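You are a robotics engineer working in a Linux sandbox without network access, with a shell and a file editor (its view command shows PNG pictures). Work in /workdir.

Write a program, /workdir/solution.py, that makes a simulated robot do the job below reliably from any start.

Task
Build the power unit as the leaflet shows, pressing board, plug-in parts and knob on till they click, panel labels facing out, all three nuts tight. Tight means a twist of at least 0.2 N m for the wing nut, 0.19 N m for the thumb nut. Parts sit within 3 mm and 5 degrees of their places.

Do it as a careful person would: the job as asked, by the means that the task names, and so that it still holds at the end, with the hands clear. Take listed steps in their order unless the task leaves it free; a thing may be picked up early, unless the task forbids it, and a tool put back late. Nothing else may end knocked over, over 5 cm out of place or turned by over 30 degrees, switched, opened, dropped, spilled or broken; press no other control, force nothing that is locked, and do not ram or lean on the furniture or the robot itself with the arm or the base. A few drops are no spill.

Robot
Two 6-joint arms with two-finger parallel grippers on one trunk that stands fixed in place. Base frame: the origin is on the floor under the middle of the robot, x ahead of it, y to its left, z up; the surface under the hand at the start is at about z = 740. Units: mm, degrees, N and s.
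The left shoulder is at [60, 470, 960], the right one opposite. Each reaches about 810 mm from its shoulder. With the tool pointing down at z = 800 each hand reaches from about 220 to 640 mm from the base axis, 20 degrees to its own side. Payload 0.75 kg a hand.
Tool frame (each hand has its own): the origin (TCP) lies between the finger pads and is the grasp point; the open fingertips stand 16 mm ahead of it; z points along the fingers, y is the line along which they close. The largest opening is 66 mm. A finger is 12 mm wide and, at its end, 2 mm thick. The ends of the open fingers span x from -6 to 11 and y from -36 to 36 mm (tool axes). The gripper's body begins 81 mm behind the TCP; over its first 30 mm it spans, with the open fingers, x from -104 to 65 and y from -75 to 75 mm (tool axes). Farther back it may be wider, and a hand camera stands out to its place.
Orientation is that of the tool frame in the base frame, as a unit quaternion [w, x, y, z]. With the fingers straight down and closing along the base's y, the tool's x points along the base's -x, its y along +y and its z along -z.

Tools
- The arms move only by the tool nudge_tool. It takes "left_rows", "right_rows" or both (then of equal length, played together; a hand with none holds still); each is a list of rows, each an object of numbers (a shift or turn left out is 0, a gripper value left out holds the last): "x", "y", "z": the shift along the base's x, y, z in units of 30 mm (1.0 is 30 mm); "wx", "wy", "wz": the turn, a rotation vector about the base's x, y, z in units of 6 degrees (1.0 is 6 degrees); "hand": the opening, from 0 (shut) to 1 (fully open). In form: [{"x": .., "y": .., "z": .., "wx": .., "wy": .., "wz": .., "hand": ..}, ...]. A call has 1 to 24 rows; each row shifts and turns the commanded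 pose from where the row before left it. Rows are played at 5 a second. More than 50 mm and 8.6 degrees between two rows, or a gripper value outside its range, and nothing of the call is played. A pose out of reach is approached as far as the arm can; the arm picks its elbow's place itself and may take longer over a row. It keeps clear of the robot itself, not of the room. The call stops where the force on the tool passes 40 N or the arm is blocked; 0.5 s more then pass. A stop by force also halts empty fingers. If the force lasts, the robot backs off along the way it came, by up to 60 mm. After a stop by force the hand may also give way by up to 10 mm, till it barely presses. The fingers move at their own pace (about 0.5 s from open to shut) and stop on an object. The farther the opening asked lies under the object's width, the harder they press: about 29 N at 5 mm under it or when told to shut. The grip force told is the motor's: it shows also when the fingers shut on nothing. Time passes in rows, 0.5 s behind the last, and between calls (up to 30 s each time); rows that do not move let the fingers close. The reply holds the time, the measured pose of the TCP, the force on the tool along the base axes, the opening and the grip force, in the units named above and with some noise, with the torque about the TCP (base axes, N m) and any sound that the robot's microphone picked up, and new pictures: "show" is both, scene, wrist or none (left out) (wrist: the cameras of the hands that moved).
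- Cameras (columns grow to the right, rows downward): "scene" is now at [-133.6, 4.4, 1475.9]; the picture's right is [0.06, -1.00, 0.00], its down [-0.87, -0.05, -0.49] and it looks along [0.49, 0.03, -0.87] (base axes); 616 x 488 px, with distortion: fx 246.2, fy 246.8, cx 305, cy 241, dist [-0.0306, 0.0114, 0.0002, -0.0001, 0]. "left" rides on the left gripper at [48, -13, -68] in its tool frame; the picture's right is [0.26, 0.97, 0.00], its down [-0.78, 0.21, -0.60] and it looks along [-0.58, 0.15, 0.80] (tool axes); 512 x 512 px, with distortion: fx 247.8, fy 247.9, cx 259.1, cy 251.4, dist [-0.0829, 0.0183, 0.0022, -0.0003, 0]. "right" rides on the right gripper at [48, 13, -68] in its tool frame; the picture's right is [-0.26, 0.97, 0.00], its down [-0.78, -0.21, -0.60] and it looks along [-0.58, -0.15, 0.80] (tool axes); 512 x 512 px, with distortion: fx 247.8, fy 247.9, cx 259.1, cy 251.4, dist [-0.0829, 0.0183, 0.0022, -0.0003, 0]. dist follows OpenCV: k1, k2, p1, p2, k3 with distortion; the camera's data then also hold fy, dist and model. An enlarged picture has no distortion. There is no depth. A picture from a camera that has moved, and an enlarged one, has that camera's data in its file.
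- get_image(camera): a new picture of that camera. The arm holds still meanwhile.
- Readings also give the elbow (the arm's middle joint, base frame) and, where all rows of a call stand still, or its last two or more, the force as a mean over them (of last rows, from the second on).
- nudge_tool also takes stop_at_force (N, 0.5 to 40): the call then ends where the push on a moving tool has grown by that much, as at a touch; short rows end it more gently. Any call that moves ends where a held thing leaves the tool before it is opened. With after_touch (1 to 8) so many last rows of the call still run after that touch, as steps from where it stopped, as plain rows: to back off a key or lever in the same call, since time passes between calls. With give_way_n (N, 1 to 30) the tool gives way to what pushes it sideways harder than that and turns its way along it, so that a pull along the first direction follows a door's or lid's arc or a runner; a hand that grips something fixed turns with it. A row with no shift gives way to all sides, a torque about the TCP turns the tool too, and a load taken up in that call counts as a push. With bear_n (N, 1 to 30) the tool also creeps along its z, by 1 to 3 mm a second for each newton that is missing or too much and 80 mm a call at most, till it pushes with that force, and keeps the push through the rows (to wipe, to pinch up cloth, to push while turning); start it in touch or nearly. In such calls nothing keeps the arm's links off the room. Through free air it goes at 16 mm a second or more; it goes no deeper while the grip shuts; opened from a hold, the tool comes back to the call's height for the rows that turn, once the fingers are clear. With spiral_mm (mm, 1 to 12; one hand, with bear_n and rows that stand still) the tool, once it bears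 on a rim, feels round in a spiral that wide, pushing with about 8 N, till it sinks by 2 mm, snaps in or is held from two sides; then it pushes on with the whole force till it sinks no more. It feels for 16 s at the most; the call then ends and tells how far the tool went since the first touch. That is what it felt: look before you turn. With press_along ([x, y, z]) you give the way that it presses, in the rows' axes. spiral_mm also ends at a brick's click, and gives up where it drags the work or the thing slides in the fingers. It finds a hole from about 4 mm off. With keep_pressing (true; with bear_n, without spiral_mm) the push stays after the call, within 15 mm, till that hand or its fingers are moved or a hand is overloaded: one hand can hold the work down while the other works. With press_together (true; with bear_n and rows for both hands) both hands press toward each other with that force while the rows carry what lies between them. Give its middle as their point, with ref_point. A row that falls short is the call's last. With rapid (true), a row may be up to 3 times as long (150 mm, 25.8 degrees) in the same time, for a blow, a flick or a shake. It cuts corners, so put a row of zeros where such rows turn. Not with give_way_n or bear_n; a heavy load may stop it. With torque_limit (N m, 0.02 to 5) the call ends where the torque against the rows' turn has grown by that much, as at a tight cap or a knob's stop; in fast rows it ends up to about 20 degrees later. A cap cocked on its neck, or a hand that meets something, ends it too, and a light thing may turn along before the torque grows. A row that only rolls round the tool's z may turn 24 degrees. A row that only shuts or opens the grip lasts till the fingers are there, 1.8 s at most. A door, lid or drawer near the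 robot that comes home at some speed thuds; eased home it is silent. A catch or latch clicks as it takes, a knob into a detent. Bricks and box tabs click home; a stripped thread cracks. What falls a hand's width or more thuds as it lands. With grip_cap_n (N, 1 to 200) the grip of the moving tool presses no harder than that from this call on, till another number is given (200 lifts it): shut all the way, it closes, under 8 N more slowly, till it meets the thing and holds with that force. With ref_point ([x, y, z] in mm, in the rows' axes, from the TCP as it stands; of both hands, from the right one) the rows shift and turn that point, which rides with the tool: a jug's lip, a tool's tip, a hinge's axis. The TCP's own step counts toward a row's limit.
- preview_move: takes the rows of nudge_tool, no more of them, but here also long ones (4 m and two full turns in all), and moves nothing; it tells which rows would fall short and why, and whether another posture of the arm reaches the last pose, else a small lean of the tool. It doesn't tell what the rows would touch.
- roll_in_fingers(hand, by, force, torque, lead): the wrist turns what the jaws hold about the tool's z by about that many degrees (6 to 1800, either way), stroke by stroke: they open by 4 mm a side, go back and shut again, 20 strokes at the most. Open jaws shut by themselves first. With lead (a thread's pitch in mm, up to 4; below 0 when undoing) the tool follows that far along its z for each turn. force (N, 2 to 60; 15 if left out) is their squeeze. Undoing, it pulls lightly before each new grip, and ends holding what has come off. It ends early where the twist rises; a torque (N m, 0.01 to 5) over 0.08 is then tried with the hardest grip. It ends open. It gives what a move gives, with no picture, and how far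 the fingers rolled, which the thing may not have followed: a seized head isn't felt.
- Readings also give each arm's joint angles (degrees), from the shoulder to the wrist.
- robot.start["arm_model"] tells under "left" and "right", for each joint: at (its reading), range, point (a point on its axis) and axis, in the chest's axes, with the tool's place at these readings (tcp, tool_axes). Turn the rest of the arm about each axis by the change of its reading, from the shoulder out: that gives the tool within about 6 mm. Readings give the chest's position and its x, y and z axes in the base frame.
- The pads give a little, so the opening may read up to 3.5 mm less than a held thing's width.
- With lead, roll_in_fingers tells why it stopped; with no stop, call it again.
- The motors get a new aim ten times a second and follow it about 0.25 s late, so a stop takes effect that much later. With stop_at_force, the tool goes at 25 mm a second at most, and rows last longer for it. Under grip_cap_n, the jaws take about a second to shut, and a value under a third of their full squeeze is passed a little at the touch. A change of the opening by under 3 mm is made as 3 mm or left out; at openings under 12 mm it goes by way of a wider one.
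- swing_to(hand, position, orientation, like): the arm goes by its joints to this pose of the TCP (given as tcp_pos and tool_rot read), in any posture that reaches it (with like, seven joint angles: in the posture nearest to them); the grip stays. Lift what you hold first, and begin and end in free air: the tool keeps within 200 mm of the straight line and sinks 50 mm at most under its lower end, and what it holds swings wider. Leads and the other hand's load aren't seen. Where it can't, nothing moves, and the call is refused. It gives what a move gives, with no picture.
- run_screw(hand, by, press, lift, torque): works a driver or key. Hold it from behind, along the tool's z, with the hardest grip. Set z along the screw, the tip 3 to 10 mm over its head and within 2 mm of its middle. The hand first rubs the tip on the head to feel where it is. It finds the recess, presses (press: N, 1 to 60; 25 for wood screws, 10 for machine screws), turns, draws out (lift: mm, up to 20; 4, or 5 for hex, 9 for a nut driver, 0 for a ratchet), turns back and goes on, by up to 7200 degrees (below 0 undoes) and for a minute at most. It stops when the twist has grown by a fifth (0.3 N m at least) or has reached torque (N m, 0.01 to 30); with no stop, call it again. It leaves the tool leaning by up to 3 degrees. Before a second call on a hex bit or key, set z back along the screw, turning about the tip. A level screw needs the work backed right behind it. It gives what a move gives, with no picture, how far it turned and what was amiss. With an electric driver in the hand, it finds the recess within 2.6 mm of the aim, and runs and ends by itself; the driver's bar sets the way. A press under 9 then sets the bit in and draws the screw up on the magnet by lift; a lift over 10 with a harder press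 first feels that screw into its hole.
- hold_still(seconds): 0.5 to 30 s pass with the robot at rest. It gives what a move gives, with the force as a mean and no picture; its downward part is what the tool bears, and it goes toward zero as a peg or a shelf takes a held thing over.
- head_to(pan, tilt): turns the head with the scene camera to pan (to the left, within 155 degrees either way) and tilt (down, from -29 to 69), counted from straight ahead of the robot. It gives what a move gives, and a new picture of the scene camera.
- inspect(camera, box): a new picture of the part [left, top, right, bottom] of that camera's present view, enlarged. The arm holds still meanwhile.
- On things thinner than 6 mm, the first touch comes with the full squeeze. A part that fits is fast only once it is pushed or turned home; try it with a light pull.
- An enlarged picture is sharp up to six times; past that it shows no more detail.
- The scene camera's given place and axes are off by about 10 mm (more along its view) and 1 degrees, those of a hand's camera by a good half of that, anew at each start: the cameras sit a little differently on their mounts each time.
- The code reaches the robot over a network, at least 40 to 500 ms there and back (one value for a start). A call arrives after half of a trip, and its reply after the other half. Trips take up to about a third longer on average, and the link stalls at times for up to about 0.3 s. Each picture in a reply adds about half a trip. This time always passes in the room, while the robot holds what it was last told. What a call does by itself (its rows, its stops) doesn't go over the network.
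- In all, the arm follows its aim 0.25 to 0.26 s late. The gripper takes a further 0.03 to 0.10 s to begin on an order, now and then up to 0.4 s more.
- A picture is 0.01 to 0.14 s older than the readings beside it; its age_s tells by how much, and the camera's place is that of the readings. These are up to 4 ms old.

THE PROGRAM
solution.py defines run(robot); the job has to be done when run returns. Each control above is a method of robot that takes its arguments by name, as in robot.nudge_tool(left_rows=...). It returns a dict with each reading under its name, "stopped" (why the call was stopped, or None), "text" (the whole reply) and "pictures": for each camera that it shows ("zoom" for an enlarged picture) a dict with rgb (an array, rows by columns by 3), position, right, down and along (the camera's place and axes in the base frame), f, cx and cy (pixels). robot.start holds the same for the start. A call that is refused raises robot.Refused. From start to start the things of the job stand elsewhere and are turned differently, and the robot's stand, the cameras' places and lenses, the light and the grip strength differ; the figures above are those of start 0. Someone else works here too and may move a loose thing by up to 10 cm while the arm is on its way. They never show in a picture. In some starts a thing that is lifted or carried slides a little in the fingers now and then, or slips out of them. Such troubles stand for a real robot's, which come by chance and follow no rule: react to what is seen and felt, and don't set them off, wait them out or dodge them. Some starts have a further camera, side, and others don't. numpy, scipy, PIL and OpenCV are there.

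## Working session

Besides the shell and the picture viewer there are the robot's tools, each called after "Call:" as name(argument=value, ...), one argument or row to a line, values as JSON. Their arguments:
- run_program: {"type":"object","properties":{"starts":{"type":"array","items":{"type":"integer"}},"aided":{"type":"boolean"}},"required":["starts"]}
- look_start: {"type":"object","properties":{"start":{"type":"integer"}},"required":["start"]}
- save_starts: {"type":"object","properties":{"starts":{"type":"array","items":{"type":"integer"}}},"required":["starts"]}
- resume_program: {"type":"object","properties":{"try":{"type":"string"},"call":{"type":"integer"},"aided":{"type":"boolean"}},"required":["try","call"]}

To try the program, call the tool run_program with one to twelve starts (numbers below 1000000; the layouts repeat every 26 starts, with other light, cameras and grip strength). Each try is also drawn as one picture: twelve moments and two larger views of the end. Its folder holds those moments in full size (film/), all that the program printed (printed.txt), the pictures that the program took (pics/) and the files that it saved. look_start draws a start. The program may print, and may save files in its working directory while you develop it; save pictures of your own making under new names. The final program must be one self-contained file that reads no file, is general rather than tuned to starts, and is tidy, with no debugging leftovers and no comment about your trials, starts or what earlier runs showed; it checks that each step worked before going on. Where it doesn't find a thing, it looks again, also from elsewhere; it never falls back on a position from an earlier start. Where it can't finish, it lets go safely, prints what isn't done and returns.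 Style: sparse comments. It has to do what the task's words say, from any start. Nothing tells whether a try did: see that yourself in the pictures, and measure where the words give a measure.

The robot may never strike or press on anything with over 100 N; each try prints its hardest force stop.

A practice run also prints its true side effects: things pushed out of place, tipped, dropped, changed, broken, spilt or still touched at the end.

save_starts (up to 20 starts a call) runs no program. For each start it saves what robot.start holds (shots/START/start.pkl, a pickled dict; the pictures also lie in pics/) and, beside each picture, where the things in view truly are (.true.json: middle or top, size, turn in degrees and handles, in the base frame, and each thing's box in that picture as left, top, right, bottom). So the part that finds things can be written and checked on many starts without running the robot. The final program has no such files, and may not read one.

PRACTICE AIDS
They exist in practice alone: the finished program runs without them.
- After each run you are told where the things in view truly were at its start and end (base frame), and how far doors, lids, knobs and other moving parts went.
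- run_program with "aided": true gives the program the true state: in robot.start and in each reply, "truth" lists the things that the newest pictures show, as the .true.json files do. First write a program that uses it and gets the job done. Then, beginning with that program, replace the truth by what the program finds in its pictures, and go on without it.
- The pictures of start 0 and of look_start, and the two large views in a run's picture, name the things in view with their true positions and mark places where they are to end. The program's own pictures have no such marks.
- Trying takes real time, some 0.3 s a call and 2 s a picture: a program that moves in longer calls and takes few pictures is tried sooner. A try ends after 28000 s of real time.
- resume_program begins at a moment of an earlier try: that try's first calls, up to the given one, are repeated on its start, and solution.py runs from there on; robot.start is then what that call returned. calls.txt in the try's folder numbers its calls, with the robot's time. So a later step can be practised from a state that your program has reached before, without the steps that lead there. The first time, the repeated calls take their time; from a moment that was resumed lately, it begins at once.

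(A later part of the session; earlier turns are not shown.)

```bash
cd /workdir && cat src/k_world.py
```

```text
# ---------------------------------------------------------------- what is where

LOOKOUTS = {
    "left": [(-55, 5, 95, 0, 85, -65), (-25, 15, 85, -5, 100, -15), (-30, 20, 85, 10, 55, -35),
             (-60, 50, 45, 20, 100, -120), (-5, 5, 120, -60, 45, -100), (20, 10, 90, -5, 60, -145),
             (30, -5, 95, 0, 65, -140), (10, 20, 100, -10, 90, 5), (15, 15, 80, 5, 105, 25),
             (10, -5, 120, 30, 60, 85), (5, 15, 90, 25, 75, 115), (-30, 10, 110, 45, 55, 130),
             (-50, 0, 125, 50, 35, 60), (-55, 45, 50, 25, 80, 90)],
    "right": [(25, 20, 80, 10, 95, 40), (55, 5, 90, 10, 70, 135), (35, 10, 115, 40, 50, 115),
              (-15, 5, 115, 50, 55, 65), (45, 20, 70, -15, 105, -90), (55, 45, 55, -30, 75, -75),
              (50, 20, 95, -40, 40, -90), (50, 35, 60, -30, 70, -150), (45, 5, 115, -35, 60, -160),
              (30, 15, 80, -15, 65, -155), (25, 10, 90, -35, 65, -150)]}
STOCK = {"rack": [("front panel", shift(0, -20, 4)), ("rear panel", shift(0, 20, 4))],
         "fuse holder": [("fuse", shift(0, -18, 8)), ("fuse", shift(0, 18, 8))]}
LANDMARKS = ["lid", "board", "chassis", "seat"]
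SUNDRIES = ["rack", "fuse holder", "transformer", "relay", "capacitor", "capacitor", "terminal block", "knob",
            "choke", "thumb nut", "thumb nut", "disc", "fan", "heat sink", "wing nut"]
GIVE = np.array([(1, 0.3, 0.7, 1, 2, 1), (4, 0.4, 5, 1.5, 8, 1.5), (5, 1.5, 5, 8, 12, 8)]) * np.repeat((1, DEG), 3)
SWINGS = [(0, a, 0) for a in (0, -6, 6, -15, 15, -30, 30)]
SKEWS = [(0, a, 0) for a in (-60, -45, 45, 60)] + [(x, 0, z) for x, z in product((0, -12, 12), repeat=2)]
STUDS = [shift(-126, 0, 70), shift(126, 0, 70)]
UNIT_OUTLINE = np.vstack([np.linspace((*a, 0), (*b, 0), 24) for corners in (rect(268, 164), rect(64, 28, 70, -96))
                          for a, b in zip(corners, np.roll(corners, 1, 0))])


def joined(bodies):
    return Shape([s.at(T) for shape, T in bodies for s in shape.solids])


def level(T):
    return shift(*T[:2, 3], BENCH) @ rz(heading(T[:, 0]))


class World:
    """What is where, as far as the hand cameras have shown it."""

    def __init__(self, arms):
        self.arms, self.things, self.leaflet, self.free = arms, [], None, None

    def named(self, name):
        return next(thing for thing in self.things if thing.name == name)

    def bodies(self, *without):
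        return [(thing.shape, thing.pose) for thing in self.things if thing not in without]

    def relief(self, *without):
        room = [(ROBOT, shift(0, 0, BENCH))] + ([] if self.leaflet is None else [(LEAFLET_STAIRS, self.leaflet)])
        return Relief(room + self.bodies(*without))

    def look_around(self, change=0):
        views = []
        for arm in self.arms:
            for k, q in enumerate(LOOKOUTS[arm.side]):
                arm.swing(np.add(q, change) * DEG, (66, 66, 45, 66, 20)[k % 5])
                views.append(arm.picture())
            arm.swing(PARK)
        return views

    def finder(self, views, *without):
        finder = Finder(views)
        if self.leaflet is not None:
            finder.explain(SHAPES["leaflet"], self.leaflet, wholly=True)
        for body in self.bodies(*without):
            finder.explain(*body)
        return finder

    def learn(self, views):
        """Finds the arms' errors."""
        for arm in self.arms:
            find_mount(arm, [view for view in views if view.arm is arm])
        matches = match_features([view.arm.locate(view) for view in views])
        calibrate(self.arms, views, matches, (8, 6, 4, 3, 2, 1, 0.5, 0.3, 0.2, 0.15, 0.15))
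        self.leaflet, self.things = find_leaflet(views, matches), []
        self.recognise(views, LANDMARKS)
        sightings = [sightings_of(views, thing.shape, thing.pose, self.bodies(thing)) for thing in self.things]
        calibrate(self.arms, views, matches, (0.2, 0.15, 0.15, 0.15), sightings)
        self.leaflet, self.things = find_leaflet(views, matches), []

    def recognise(self, views, names, least=0.5):
        """Adds the named things that the views show, and returns the names of the others."""
        finder, missing = self.finder(views), []
        top, open_top = finder.bench()
        for name in names:
            stock = STOCK.get(name, [])
            shape = joined([(SHAPES[part], T) for part, T in [(name, np.eye(4)), *stock]])
            covered = finder.covered()
            area = grown(top, -2) & ~grown(covered, 2) if name == "wing nut" else grown(top, 1) & ~covered
            if shape.radius < 50:
                bulky = grown(grown(~grown(open_top | covered, 1) & ~(finder.bare & grown(open_top, 4)), -9), 13)
                area &= ~bulky | (finder.CELLS[..., 0] < 550)
            fits = finder.find(shape, KINDS[name].lying, area & within_reach(finder.CELLS, 740))
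            note(name[:5] + " " + "/".join("%.0f" % (100 * f.score) for f in fits[:2]))  #D
            if fits and fits[0].score > least:
                finder.explain(shape, fits[0].pose)
                self.things += [Thing(name, fits[0].pose), *[Thing(part, fits[0].pose @ T) for part, T in stock]]
            else:
                missing.append(name)
            for view in views:
                view.blurred = {}
        self.free = top & (finder.bare | grown(finder.covered(), 5))
        return missing

    def survey(self):
        for arm in reversed(self.arms):
            arm.swing(PARK)
        views = []
        for change, least in ((0, 0.5), ((6, -3, 0, 0, 0, 15), 0.43), ((-6, -3, 0, 0, 0, -10), 0.35)):
            views = views[::2] + self.look_around(change)
            self.learn(views)
            missing = self.recognise(views, LANDMARKS + SUNDRIES, least)
            if not missing:
                return
        raise Trouble("not found: " + ", ".join(missing))

    def make_way(self, arm):
        """Parks the other arm."""
        for other in self.arms:
            if other is not arm and not other.parked:
                other.travel(other.kin.tool(PARK), self.relief())

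    def face(self, point, distance, direction, arms):
        """Takes a camera to where it has the point in free view, from about that direction."""
        relief, options = self.relief(), []
        turns = np.array([rz(yaw * DEG) @ ry(lean * DEG) @ DOWN for yaw in range(0, 360, 15) for lean in range(-30, 30, 10)])
        for arm, far in product(arms, (1, 1.4, 2)):
            tools = shift(point) @ turns @ shift(-apply(arm.kin.eye, far * distance * unit(np.array([0, -0.25, 1]))))
            cost = (arm.kin.strain(tools) + 4 * (1 - unit((tools @ arm.kin.eye)[:, :3, 3] - point) @ unit(direction))
                    + 0.6 * far + 0.1 * abs(arm.kin.rough_joints(tools) - arm.q).max(1))
            cost[relief.pinch(tools, OPENING) > -25] = np.inf
            options.append((cost.min(), arm, tools[cost.argmin()]))
        cost, arm, T = min(options, key=lambda option: option[0])
        if not np.isfinite(cost):
            raise Trouble("no camera gets there")
        self.make_way(arm)
        arm.travel(T, relief, OPENING)
        return arm

    def directions(self, point, count):
        """Directions to look from, the first from the nearest shoulder."""
        first = heading(min(SHOULDERS.values(), key=lambda shoulder: norm(shoulder - point)) - point)
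        return [np.array([np.cos(a), np.sin(a), 1.3]) for a in first + np.array([0, 100, -100, 180, 50, -50])[:count] * DEG]

    def sides(self, thing):
        """The same for a thing; a panel is looked at from its label first."""
        if "panel" not in thing.name:
            return self.directions(thing.middle, 5)
        label = thing.pose[:3, 1] * (1 if "rear" in thing.name else -1)
        return [label + 1.3 * UP, 1.3 * UP - label]

    def sight(self, arm, thing, prior, search, *seats):
        """Looks closely at a thing; True, and its pose is renewed, if it is about where it should be."""
        view, others = arm.close_view(apply(thing.pose, thing.shape.corners), search + 5), self.bodies(thing)
        f = max((fit(view, thing.shape, T, prior, others, reach) for T in (thing.pose, *seats) for reach in (search, 0)),
                key=lambda f: f.score)
        if thing.shape.radius < 50 and (f.score < (0.45 if seats else 0.6) or not thing.told):
            tries = [fit(view, thing.shape, T, prior, others, 5, count=200) for T in thing.kind.lookalikes(f.pose)]
            for rough in sorted(tries, key=lambda f: -f.score)[:3]:
                other = fit(view, thing.shape, rough.pose, prior, others)
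                if other.score > f.score + 0.04:
                    f, thing.votes = other, 0 * thing.votes
        for seat in seats:
            seated = fit(view, thing.shape, seat, spread(0.3, 0.2, 0.2, 0.4), others, catch=1.5)
            f = seated if seated.score > f.score - 0.06 else f
        colours = agreement([view], thing.shape, f.pose, others)
        log("sight", thing.name, f.score, colours, f.count, offset(thing.pose, f.pose) * U)  #D
        snap(view, [(thing.shape, f.pose)], others, thing.name)  #D
        if f.score < 0.42 or f.score * colours < 0.2:
            return False
        thing.pose = f.pose
        if not thing.told:
            thing.vote(evidence(view, thing.shape, [f.pose @ twin for twin in thing.kind.twins], others))
            log("votes", thing.votes)  #D
        return True

    def tell_apart(self, thing):
        """Looks at a thing from several sides, till it is clear which way round it is."""
        for direction in self.sides(thing):
            if thing.told:
                break
            arm = self.face(thing.middle, 140 + thing.shape.radius, direction, self.arms)
            if not self.sight(arm, thing, thing.kind.prior, 10):
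                return False
        thing.votes[0] = max(thing.votes[0], DECISIVE)
        return True

    def second_view(self, load):
        """The other hand's picture of a held panel, whose own camera sees little more than its edge."""
        arm, thing, relief = load.arm, load.thing, self.relief(load.thing)
        other, back = next(other for other in self.arms if other is not arm), arm.tool
        tools = np.array([about(apply(back, PAD), rz(yaw * DEG)) @ back for yaw in range(-90, 91, 15)])
        facing = abs(tools[:, :3, 1] @ unit((other.shoulder - back)[:3, 3]))
        arm.travel(tools[np.argmax(facing - arm.kin.strain(tools) - 0.3 * abs(arm.kin.rough_joints(tools) - arm.q).max(1))],
                   relief, None, load.hull)
        other.watch(arm.tool[:3, 3])
        fingers, T = joined(finger_bodies(np.eye(4), arm.width)), arm.tool @ load.pose
        view = other.close_view(np.vstack([apply(T, thing.shape.corners), apply(arm.tool, fingers.corners)]), 22)
        f = fit(view, fingers, arm.tool, spread(5, 5, 0.4, 0.4), [(thing.shape, T)], search=18)
        log("fingers", f.score, f.count, offset(arm.tool, f.pose) * U)  #D
        snap(view, [(fingers, f.pose)], [], "fingers")  #D
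        arm.travel(back, relief, None, load.hull)
        view.pose, view.hand = arm.tool @ inv(f.pose) @ view.pose, [(fingers, arm.tool)]
        return [view] if f.score > 0.4 else []

    def sight_held(self, load, *more):
        """Renews a thing's place in the fingers."""
        arm, thing = load.arm, load.thing
        view = arm.close_view(apply(arm.tool @ load.pose, thing.shape.corners), 9)
        T, pad, others = view.tool @ load.pose, apply(view.tool, PAD), self.bodies(thing)
        lever = np.eye(6)
        lever[:3, 3:] = skew(pad - T[:3, 3])
        lever = lever @ np.kron(np.eye(2), view.tool[:3, :3])
        roll = thing.kind.rolls * 4 * DEG * np.r_[0, 0, 0, T[:3, 2]]
        firm, slid, askew = (np.linalg.inv(lever @ np.diag(give ** 2) @ lever.T + np.outer(roll, roll)) for give in GIVE)
        f = max((fit([*more, view], thing.shape, view.tool @ load.taken, firm * (1 if len(thing.kind.rests) else 9), others,
                     start=T @ rz(a * DEG)) for a in (0, -7, 7)[:1 + 2 * thing.kind.rolls]), key=lambda f: f.score)
        for prior, swings, poor, gain in ((slid, SWINGS, 1 if more else max(0.9 * load.score, 0.5), -0.02 if more else 0.06),
                                          (askew, [*SKEWS, *np.outer((-24, -12, 12, 24), view.tool[2, :3])], 0.45, 0.12)):
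            if f.score < poor:
                other = max((fit([*more, view], thing.shape, about(pad, turn(view.tool[:3, :3] @ swing * DEG)) @ T, prior,
                                 others, search=11) for swing in swings), key=lambda f: f.score)
                if other.score > max(f.score + gain, 0.35):
                    f, load.taken = other, inv(view.tool) @ other.pose
                    log("anchor", offset(load.pose, load.taken) * U)  #D
        log("held", f.score, f.count, offset(load.pose, inv(view.tool) @ f.pose) * U, arm.width)  #D
        [snap(v, [(thing.shape, f.pose)], others, "held") for v in (*more, view)]  #D
        load.seen = f.score > 0.35
        if load.seen:
            load.pose, load.score = inv(view.tool) @ f.pose, 0 if more else f.score
        thing.pose = arm.tool @ load.pose
        return load.seen

    def sight_unit(self, arm, search=0.0):
        """Renews the unit's pose as this camera sees it; False if too little of it is seen where it should be."""
        chassis, view = self.named("chassis"), arm.picture()
        frame = [thing for thing in self.things if thing is chassis or thing.host and thing.name in ("board", "lid")]
        shape, others = joined([(thing.shape, inv(chassis.pose) @ thing.pose) for thing in frame]), self.bodies(*frame)
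        prior, yaws = (spread(12, 2, 0.4, 6), (0, -3, 3, -6, 6)) if search > 10 else (spread(2, 2, 0.4, 0.7), [0])
        starts = [about(apply(arm.tool, PAD), rz(yaw * DEG)) @ chassis.pose for yaw in yaws]
        f = max((fit(view, shape, level(T), prior, others, reach, 2.5, start=T) for T, reach in product(starts, {0, search})),
                key=lambda f: f.score)
        log("unit", f.score, f.count, offset(chassis.pose, f.pose) * U)  #D
        snap(view, [(shape, f.pose)], others, "unit")  #D
        if f.score > 0.45 and f.count > 60:
            chassis.pose = f.pose
            return True
        return False

    def search(self, thing):
        """Finds a thing again that is not where it was: nearby first, then anywhere."""
        chassis, last, views = self.named("chassis"), thing.middle, []
        whole = [other for other in self.things if other is thing or thing is chassis and other.host]
        shape = joined([(other.shape, inv(thing.pose) @ other.pose) for other in whole])
        directions, last[2] = self.directions(last, 6), BENCH + 10
        for looks, reach, least in ((directions[:3], 150, 0.52), (directions[3:], 250, 0.48), ([], 2000, 0.42)):
            for direction in looks:
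                views.append(self.face(last, 270 + shape.radius, direction, self.arms).picture())
            if not looks:
                self.make_way(None)
                views += self.look_around()
            finder = self.finder(views, *whole)
            near = norm(finder.CELLS - last[:2], axis=2) < reach
            fits = finder.find(shape, thing.kind.rests, near & grown(self.free, 3) & ~finder.covered())
            heights = self.relief(*whole).height(finder.CELLS, True)
            for floor in (6, 13, 70) if thing.fallen and not (fits and fits[0].score > 0.66) else ():
                area = near & grown(grown(heights == floor, -1), 8)
                fits += finder.find(shape, [raised(rest, floor) for rest in thing.kind.rests], area)
            log("search", thing.name, [(round(f.score, 2), apply(f.pose, shape.middle).round()) for f in fits])  #D
            best = max(fits, key=lambda f: f.score, default=None)
            if best and best.score > least:
                thing.pose, thing.votes, thing.lost = best.pose, 0 * thing.votes, False
                return
        raise Trouble(f"the {thing.name} is not to be found")

    def loose(self, *without):
        """The small parts that lie on the bench."""
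        return [thing for thing in self.things
                if not thing.host and thing.shape.radius < 45 and thing.name != "fuse" and thing not in without]

    def route(self, thing, site, crowd=()):
        kind, goal = thing.kind, self.named(site.host).pose @ site.pose
        route = Route(self.arms, kind, self.relief(thing, *crowd), goal @ (ANY_TURN if site.torque else kind.same))
        if len(kind.rests):
            route.add_stops(self.free, [np.eye(4), *thing.as_it_lies], [thing.middle, goal[:3, 3]], crowd)
        return route

    def route_aside(self, thing, footprint=np.zeros((0, 3))):
        route, taken = Route(self.arms, thing.kind, self.relief(thing), np.zeros((0, 4, 4))), np.zeros_like(self.free)
        taken[cells_of(footprint)] = True
        route.add_stops(self.free & ~grown(taken, 8), thing.as_it_lies or [np.eye(4)], [thing.middle])
        return route

    def has_room_for(self, load):
        return (len(load.thing.kind.rests) and
                self.route_aside(load.thing).put(load.arm, inv(load.pose), load.width)[0] < np.inf)

    def blockers(self, thing, site):
        """The parts that leave this one no route, and the ground that it needs."""
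        crowd, poses = self.loose(thing), [thing.pose]
        route = self.route(thing, site, crowd)
        while len(poses) < 5:
            pick = route.pick(poses[-1])
            if pick.arm is None:
                thing.stranded = True
                raise Trouble(f"the {thing.name} or its place is out of reach")
            _, pose, there = route.put(pick.arm, pick.grasp, pick.width)
            if there:
                break
            poses.append(pose)
        ground = posed(np.array(poses), thing.kind.hull)
        blockers = list(compress(crowd, meets(ground[1:], crowd).any(1)))
        return blockers or sorted(crowd, key=lambda other: norm(other.middle - thing.middle))[:1], ground

    def overreach(self, poses, sites):
        """By how far the sites, or their parts, are out of easy reach, with the unit at each of the poses."""
        excess = []
        for site in sites:
            place = next((step.pose for step in STEPS if step.part == site.host), np.eye(4)) @ site.pose
            part = max((thing for thing in self.things if thing.name == site.part), key=lambda thing: thing.stranded)
            shoulders = sorted(SHOULDERS.values(), key=lambda shoulder: norm(shoulder - part.middle))
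            if part.shape.radius > (70 if part.stranded else 110):
                del shoulders[1]
            excess.append(np.min([norm((poses @ place)[..., :2, 3] - at[:2], axis=-1) for at in shoulders], 0) - site.reach)
            if part.stranded and len(shoulders) > 1:
                wrist = np.linalg.inv(poses) @ np.r_[part.middle + 65 * unit(shoulders[0] - part.middle), 1]
                excess[-1] = np.maximum(excess[-1], 70 - (abs(wrist[..., :2]) - UNIT_OUTLINE.max(0)[:2]).max(-1))
        return np.array(excess)

    def plan_pull(self, sites):
        """The pull on a stud that does most to bring the sites within reach, above all the first."""
        chassis, crowd, options = self.named("chassis"), self.loose(), []
        fixed = self.relief(chassis, *crowd, *[thing for thing in self.things if thing.host])
        room = room_in(self.free & (fixed.height(Finder.CELLS, True) == 0))
        weights = np.array([10] + [1.5 if site.torque else 0.4 for site in sites[1:]])
        for stud, way in product(STUDS, ANY_TURN[:, :3, 0]):
            poses = dragged(level(chassis.pose), stud[:3, 3], way, 180)
            ground = posed(poses, UNIT_OUTLINE)
            gaps, met = room[cells_of(ground)].min(1), np.maximum.accumulate(meets(ground, crowd), axis=1)
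            met &= np.array([[gaps_to[1:].min() < gaps_to[0] + 1] for gaps_to in
                             (norm((ground - thing.middle)[..., :2], axis=-1).min(1) for thing in crowd)], bool).reshape(-1, 1)
            want = weights @ np.maximum(self.overreach(poses, sites) + 25, 0)
            cost = want + 50 * met.sum(0) + 3 * np.arange(len(poses))
            clear = np.minimum.accumulate(gaps) >= min(14, gaps[0] - 1)
            options += [(cost[k], stud, 10 * k * way, met[:, k], ground[:k + 1]) for k in np.flatnonzero(clear & (want < want[0] - 50))]
        kind, relief = KINDS["stud"], self.relief()
        grasps = (kind.same[:, None] @ kind.grasps).reshape(-1, 4, 4)
        holds = grasp_costs(self.arms, relief, chassis.pose @ STUDS, grasps, np.full(len(grasps), 16), True)
        for _, stud, move, met, ground in sorted(options, key=lambda option: option[0]):
            tools = chassis.pose @ stud @ grasps
            cost = holds[int(stud is STUDS[1])] + [arm.kin.strain(shift(move) @ tools) for arm in self.arms]
            a, g = np.unravel_index(cost.argmin(), cost.shape)
            if cost.min() < 2.5:
                return Pull(self.arms[a], tools[g], move, list(compress(crowd, met)), ground)
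        return None
```

```bash
cd /workdir && cat src/m_build.py src/n_job.py
```

```text
# ---------------------------------------------------------------- handling parts

AIM_SHIFTS = np.array([(0, 0, 0), (0, 0, 0), (-1.2, 0, 0), (1.2, 0, 0), (0, 1.2, 0), (0, -1.2, 0), (-2.4, 0, 0), (2.4, 0, 0)])


class Hands:
    def __init__(self, robot):
        self.arms = [Arm(robot, side) for side in SHOULDERS]
        self.world, self.load = World(self.arms), None

    def opening(self, T, width, relief, most):
        """The widest opening that leaves the fingers clear of the neighbours."""
        return next((min(width + room, OPENING) for room in range(most, 5, -2)
                     if relief.pinch(T, min(width + room, OPENING), True) < 0), width + 5)

    def hover(self, arm, T, relief, least, width=None):
        points = self.load.hull if self.load else np.zeros((0, 3))
        height = max(least, relief.lift(apply(T, np.vstack([hand_at(width or arm.width), points]))) + 12)
        self.world.make_way(arm)
        arm.travel(arm.aloft(T, height, 3.5), relief, width, points)

    def take(self, arm, T, width, name):
        """Comes down from the hover to T and grips."""
        arm.slide(arm.aloft(T, arm.tool[2, 3] - T[2, 3] - 6, 1.5))
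        arm.poise(T, PAD, 0.6)
        for _ in range(2):
            if arm.tool[2, 3] > T[2, 3] + 1.8:
                arm.close_in(T, PAD)
        log("at", offset(T, arm.tool) * U)  #D
        if arm.tool[2, 3] > T[2, 3] + 3:
            raise Trouble(f"the fingers do not get down round the {name}")
        arm.grip(0)
        log("grip", arm.width, arm.reply[arm.side + "_grasp_force"])  #D
        if arm.width < 0.35 * width - 0.5 or abs(arm.width + 1.2 - width) > 3.5:
            arm.grip(width + 10)
            raise Trouble(f"a poor grip on the {name}")

    def pick(self, thing, route):
        world = self.world
        for _ in range(4):
            cost, arm, approach, grasp, width = route.pick(thing.pose)
            if arm is None:
                raise Trouble(f"no way to grip the {thing.name} and bring it there")
            planned = thing.pose @ approach
            log("== pick", thing.name, cost, arm.side, width, np.arccos(-planned[2, 2] * 0.9999) / DEG)  #D
            self.hover(arm, planned, world.relief(), 35, self.opening(planned, width, route.relief, thing.kind.room))
            if not world.sight(arm, thing, thing.kind.prior, 10):
                thing.lost = True
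                raise Trouble(f"the {thing.name} is not where it was")
            if not thing.told:
                raise Trouble(f"the {thing.name} lies differently")
            if (abs(offset(planned, thing.pose @ approach)) < np.repeat((14, 12 * DEG), 3)).all():
                break
        else:
            raise Trouble(f"the {thing.name} is seen somewhere else each time")
        self.take(arm, thing.pose @ approach, width, thing.name)
        self.load, thing.fallen, thing.stranded = Load(arm, thing, grasp, width), False, False
        arm.rise(max(route.relief.lift(apply(thing.pose, thing.kind.hull), True), 0) + 18, 8)
        self.check_load()

    def check_load(self, *views):
        if not self.load.held or not self.world.sight_held(self.load, *views):
            raise Trouble(f"the {self.load.thing.name} has slipped")

    def let_go(self, relief):
        load, arm = self.load, self.load.arm
        arm.bear(0)
        load.thing.pose, self.load = arm.tool @ load.pose, None
        arm.grip(self.opening(arm.tool, max(load.width, arm.width), relief, min(load.thing.kind.room, 14)))
        arm.rise(36, 10)

    def set_down(self, pose, relief):
        load, arm = self.load, self.load.arm
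        self.hover(arm, pose @ inv(load.pose), relief, 32)
        if not load.held:
            raise Trouble(f"the {load.thing.name} has slipped")
        load.thing.lost = not self.world.sight_held(load)
        T = pose @ inv(load.pose)
        if load.seen:
            arm.poise(raised(T, -2), PAD, 0)
        for _ in range(2):
            if arm.tool[2, 3] > T[2, 3] + 1.5:
                arm.sink([2.5] * 18)
        log("down", offset(T, arm.tool) * U)  #D
        if load.seen and arm.tool[2, 3] > T[2, 3] + 5:
            self.world.free[cells_of(apply(pose, load.thing.kind.hull))] = False
            raise Trouble(f"something is in the way of the {load.thing.name}")
        self.let_go(relief)
        load.thing.pose = pose

    def carry(self, thing, route):
        """Takes a thing by the route's stops, till it is held fit for the goal, which is returned."""
        for _ in range(6):
            if not self.load:
                self.pick(thing, route)
            cost, pose, there = route.put(self.load.arm, inv(self.load.pose), self.load.width)
            log("put", cost, there, pose[:3, 3])  #D
            if not np.isfinite(cost):
                raise Trouble(f"no place for the {thing.name} as it is held")
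            if there:
                return pose
            self.set_down(pose, route.relief)
            if not len(route.goals):
                return pose
        raise Trouble(f"the {thing.name} does not come to lie right in the hand")

    def aim(self, site, local, relief):
        """Holds the part over its site, ever anew and a little elsewhere. Yields its place as seen from there."""
        world, load, arm = self.world, self.load, self.load.arm
        host = world.named(site.host)
        marks = load.thing.kind.hull * (1, 1, 0) * (len(load.thing.kind.same) < YAWS and not site.torque)

        def seated():
            return host.pose @ local @ inv(load.pose)

        self.hover(arm, host.pose @ shift(site.shy) @ local @ inv(load.pose), relief, site.entry + 34)
        for change in AIM_SHIFTS:
            self.check_load(*(world.second_view(load) if "panel" in site.part else ()))
            if not world.sight_unit(arm, 8) and load.thing.shape.radius < 70:
                world.named("chassis").lost = True
                raise Trouble("the unit is not where it was")
            if slack(arm.kin.rough_joints(seated())) < -4 * DEG:
                raise Trouble(f"the {site.part} has turned in the fingers")
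            aside = shift(seated()[:3, :3] @ change * (1, 1, 0) + (site.entry + 2) * UP)
            for again in range(3):
                arm.poise(aside @ seated(), load.pose[:3, 3])
                if not again:
                    self.check_load()
                    world.sight_unit(arm)
                arm.close_in(aside @ seated(), load.pose[:3, 3])
                log("at", offset(aside @ seated() @ load.pose, arm.tool @ load.pose) * U)  #D
                if arm.miss(aside @ seated(), apply(load.pose, marks)) < 0.7 + 0.2 * again:
                    break
            yield host.pose @ local
            arm.slide(arm.aloft(seated(), site.entry + 34, 3), 8)
        raise Trouble(f"the {site.part} does not go in")

    def feed(self, place, snug):
        """Lowers the part towards its place, feeling its way; True if less than `snug` is left."""
        load, arm = self.load, self.load.arm
        for _ in range(12):
            long = max(load.height_over(place) - 16, 0)
            arm.sink([3, 3, 3, *[long / (long // 12 + 1)] * int(np.ceil(long / 12)), 3, 3, 3, 3, 3])
            before = load.height_over(place)
            log("sunk", offset(place, arm.tool @ load.pose) * U)  #D
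            if before < snug:
                return True
            arm.jiggle(min(2 * DEG, 1.5 / load.thing.shape.radius))
            log("wiggled", offset(place, arm.tool @ load.pose) * U)  #D
            if load.height_over(place) > before - 1.2:
                break
        return load.height_over(place) < snug

    def push(self, place, snug):
        """Pushes the held part in; False if that only tips it."""
        load, arm = self.load, self.load.arm
        for force in (8, 14, 20, 26):
            if not arm.clicked:
                arm.bear(force)
                log("push", force, offset(place, arm.tool @ load.pose) * U, np.array(arm.reply[arm.side + "_ft_force"]))  #D
            if not arm.clicked:
                self.check_load()
                if norm(offset(place, arm.tool @ load.pose)[3:5]) > 5 * DEG or load.height_over(place) > snug + 1.5:
                    arm.bear(0)
                    return False
        return True

    def insert(self, site, local, relief):
        """Puts the held part into its site and lets go."""
        self.load.arm.heard = ""
        for k, place in enumerate(self.aim(site, local, relief)):
            snug = site.snug + 0.12 * k
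            if self.feed(place, snug) and (not site.clicks or self.push(place, snug)) or self.load.arm.clicked:
                break
        self.let_go(relief)

    def press(self, arm, thing):
        """Presses on the part below with the fingertips, ever harder till it clicks."""
        top = apply(thing.pose, thing.kind.top)
        T = shift(top - apply(arm.tool, (PAD[0], 0, TIP))) @ arm.tool
        arm.slide(arm.aloft(T, 34, 2))
        arm.grip(6)
        arm.poise(T, PAD, 0.5)
        arm.sink([3] * 5)
        for force in (12, 18, 24, 29, 34):
            if not arm.clicked:
                arm.bear(force)
                log("press", force, offset(T, arm.tool) * U, np.array(arm.reply[arm.side + "_ft_force"]))  #D
        arm.bear(0)
        arm.rise(25, 10)
        arm.grip(50)

    def screw(self, nut, torque, relief):
        """Gives the nut one stroke; True if it is tight."""
        (width, upright), axis = NUT_GRIPS[nut.name], nut.pose[:3, 3]
        arm = min(self.arms, key=lambda arm: norm(arm.shoulder[:3, 3] - axis))
        T = max(plumb(nut.pose) @ nut.kind.same @ upright, key=lambda T: len(arm.stroke(about(axis, rz(12 * DEG)) @ T, axis, relief)))
        self.hover(arm, T, relief, 33, 44)
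        if not self.world.sight(arm, nut, spread(3, 1, 1, 30), 6):
            raise Trouble(f"the {nut.name} is not seen on its thread")
        log("nut", (inv(self.world.named("chassis").pose) @ nut.pose)[:3, 3])  #D
        T = min(plumb(nut.pose) @ nut.kind.same @ upright, key=lambda T: norm(offset(arm.tool, T)[3:]))
        if norm(offset(arm.tool, T)[3:]) > 12 * DEG:
            return False
        arm.grip(width + 14)
        self.take(arm, T, width, nut.name)
        held, path = inv(arm.tool) @ nut.pose, arm.stroke(arm.tool, nut.pose[:3, 3], relief)[1:]
        twist, strained = 0.0, 0
        while len(path) and twist < torque + 0.08 and strained < 14:
            rows, path = np.split(path, [1 if twist > 0.08 else 4])
            try:
                twist = arm.twist(rows)
            except Stopped:
                if twist < torque:
                    raise
                break
            strained += twist > torque - 0.02
            log("twist", twist, arm.width)  #D
        arm.bear(0)
        nut.pose = arm.tool @ held
        arm.grip(width + 14)
        arm.rise(30, 10)
        return twist >= torque + 0.04 or strained >= 14

    def drag(self, arm, T, move):
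        """Pulls the unit along by the stud that the hand grips at T, just as hard as it takes."""
        chassis, way, force = self.world.named("chassis"), unit(move), 3.0
        local = inv(chassis.pose) @ T
        self.hover(arm, T, self.world.relief(), 40, 26)
        if not self.world.sight_unit(arm, 8):
            chassis.lost = True
            raise Trouble("the unit is not where it was")
        self.take(arm, chassis.pose @ local, 6, "stud")
        start, done, chassis.lost = arm.tool, 0.0, True
        for _ in range(70):
            before, ahead = arm.tool, shift(way * (done + 4)) @ start
            arm.play([arm.kin.joints(ahead)], push=[np.r_[force * way + (ahead - before)[:3, 3] * (0.15, 0.15, 0), 0, 0, 0]])
            step = (apply(arm.tool, PAD) - apply(before, PAD)) * (1, 1, 0)
            done, force = done + step @ way, np.clip(force + 0.25 * np.clip(6 - step @ way, -6, 5), 1.5, 24)
            chassis.pose = dragged(chassis.pose, apply(local, PAD), unit(step), norm(step))[-1]
            log("drag", done, force, offset(shift(way * done) @ start, arm.tool) * U, arm.width)  #D
            if done > norm(move) - 4:
                break
        arm.bear(0)
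        arm.grip(26)
        arm.rise(60, 12)
        chassis.lost = not self.world.sight_unit(arm, 25)


# ---------------------------------------------------------------- the job

TRIES = 10


class Job:
    def __init__(self, robot):
        self.robot, self.hands = robot, Hands(robot)
        self.world, self.sites = self.hands.world, list(STEPS)

    def persist(self, step, *about):
        for _ in range(TRIES):
            try:
                return step(*about)
            except (Trouble, self.robot.Refused) as trouble:
                log("!!! TROUBLE", trouble)  #D
                last = trouble
                self.recover()
        raise Trouble(last)

    def recover(self):
        """Gets the hands clear after a mishap."""
        load = self.hands.load
        for arm in self.hands.arms:
            if not arm.parked:
                with suppress(Stopped):
                    arm.bear(0)
                    if load and load.arm is arm:
                        load.thing.pose = arm.tool @ load.pose
                        if not load.held:
                            load.thing.lost, load.thing.fallen, self.hands.load = True, True, None
                    elif arm.squeezing:
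                        arm.grip(arm.width + 10)
                    points = np.vstack([hand_at(arm.width), *([load.hull] if load and load.arm is arm else [])])
                    lift = self.world.relief(load and load.thing).lift(apply(arm.tool, points)) + 20
                    if lift > 5:
                        arm.rise(min(lift, 90), 10)

    def refind(self, thing):
        """Makes sure that it is known where the thing is, and which way round."""
        if thing.lost:
            self.world.search(thing)
        if not thing.told and not self.world.tell_apart(thing):
            thing.lost = True
            raise Trouble(f"the {thing.name} is not where it was")

    def put_aside(self, things, footprint=np.zeros((0, 3))):
        for thing in things:
            log("== aside", thing.name)  #D
            if not self.hands.load:
                self.refind(thing)
            self.hands.carry(thing, self.world.route_aside(thing, footprint))

    def ready_unit(self, thing):
        """Frees the hands where it can, finds the unit if need be, and draws it within reach for the next part."""
        world, chassis, load = self.world, self.world.named("chassis"), self.hands.load
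        if load and (load.thing is not thing or world.has_room_for(load)):
            self.put_aside([load.thing])
        self.refind(chassis)
        for _ in range(4):
            if self.hands.load or world.overreach(chassis.pose, self.sites[:1])[0] < 0:
                return
            pull = world.plan_pull(self.sites)
            if pull is None:
                return
            log("== pull", pull.arm.side, pull.move, [t.name for t in pull.blockers])  #D
            self.put_aside(pull.blockers, pull.footprint)
            self.hands.drag(pull.arm, pull.tool, pull.move)
            self.refind(chassis)

    def place(self, site, thing):
        world, hands, host = self.world, self.hands, self.world.named(site.host)
        self.ready_unit(thing)
        if not hands.load:
            self.refind(thing)
        route = world.route(thing, site)
        if not hands.load and route.pick(thing.pose).arm is None:
            self.put_aside(*world.blockers(thing, site))
            route = world.route(thing, site)
        local, arm = inv(host.pose) @ hands.carry(thing, route), hands.load.arm
        hands.insert(site, local, route.relief)
        miss = self.misfit(arm, thing, host, local)
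        if site.clicks and not arm.clicked and miss < 7:
            with suppress(Stopped):
                hands.press(arm, thing)
            miss = self.misfit(arm, thing, host, local)
        if not (site.clicks and arm.clicked) and miss > (1 if site.clicks else 8 if site.torque else 3):
            raise Trouble(f"the {thing.name} does not sit right")
        if thing.shape.radius > 70 and miss < 3:
            return moved(local, offset(local, inv(host.pose) @ thing.pose) * (1, 1, 0, 0, 0, 1))
        return local

    def misfit(self, arm, thing, host, local):
        """How far the part under the hand is seen to be from its place, a degree of tilt counting 0.6 mm."""
        if "panel" in thing.name:
            near_side = max(self.world.sides(thing), key=lambda side: side @ (arm.shoulder[:3, 3] - thing.middle))
            self.world.face(thing.middle, 240, near_side, [arm])
        self.world.sight_unit(arm)
        if not self.world.sight(arm, thing, spread(2, 2, 3, 3), 4, host.pose @ local):
            return np.inf
        d = offset(host.pose @ local, thing.pose)
        log("check", d * U, arm.heard)  #D
        return max(norm(d[:3]), 0.6 * norm(d[3:5]) / DEG)

    def tighten(self, site, nut):
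        self.ready_unit(nut)
        if not any(self.hands.screw(nut, site.torque, self.world.relief(nut)) for _ in range(25)):
            raise Trouble(f"the {nut.name} does not get tight")

    def build(self, site):
        host = self.world.named(site.host)
        thing = min((thing for thing in self.world.things if thing.name == site.part and not thing.host),
                    key=lambda thing: norm(thing.middle - host.middle))
        local = self.persist(self.place, site, thing)
        if site.torque:
            self.persist(self.tighten, site, thing)
            local = site.pose @ rz(heading((inv(host.pose) @ thing.pose)[:, 0]))
        thing.host, thing.local = host, local

    def work(self):
        self.persist(self.world.survey)
        while self.sites:
            checkpoint(self)  #D
            self.build(self.sites[0])
            del self.sites[0]

    def retire(self):
        if self.hands.load:
            self.put_aside([self.hands.load.thing])
        self.world.make_way(None)


def run(robot):
    job = Job(robot)
    try:
        job.work()
    except Trouble as trouble:
        print(f"Stopped, because {trouble}. Not done:", ", ".join(site.part for site in job.sites))
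    try:
        job.persist(job.retire)
    except Trouble as trouble:
        print(f"The hands are not parked, because {trouble}.")
```

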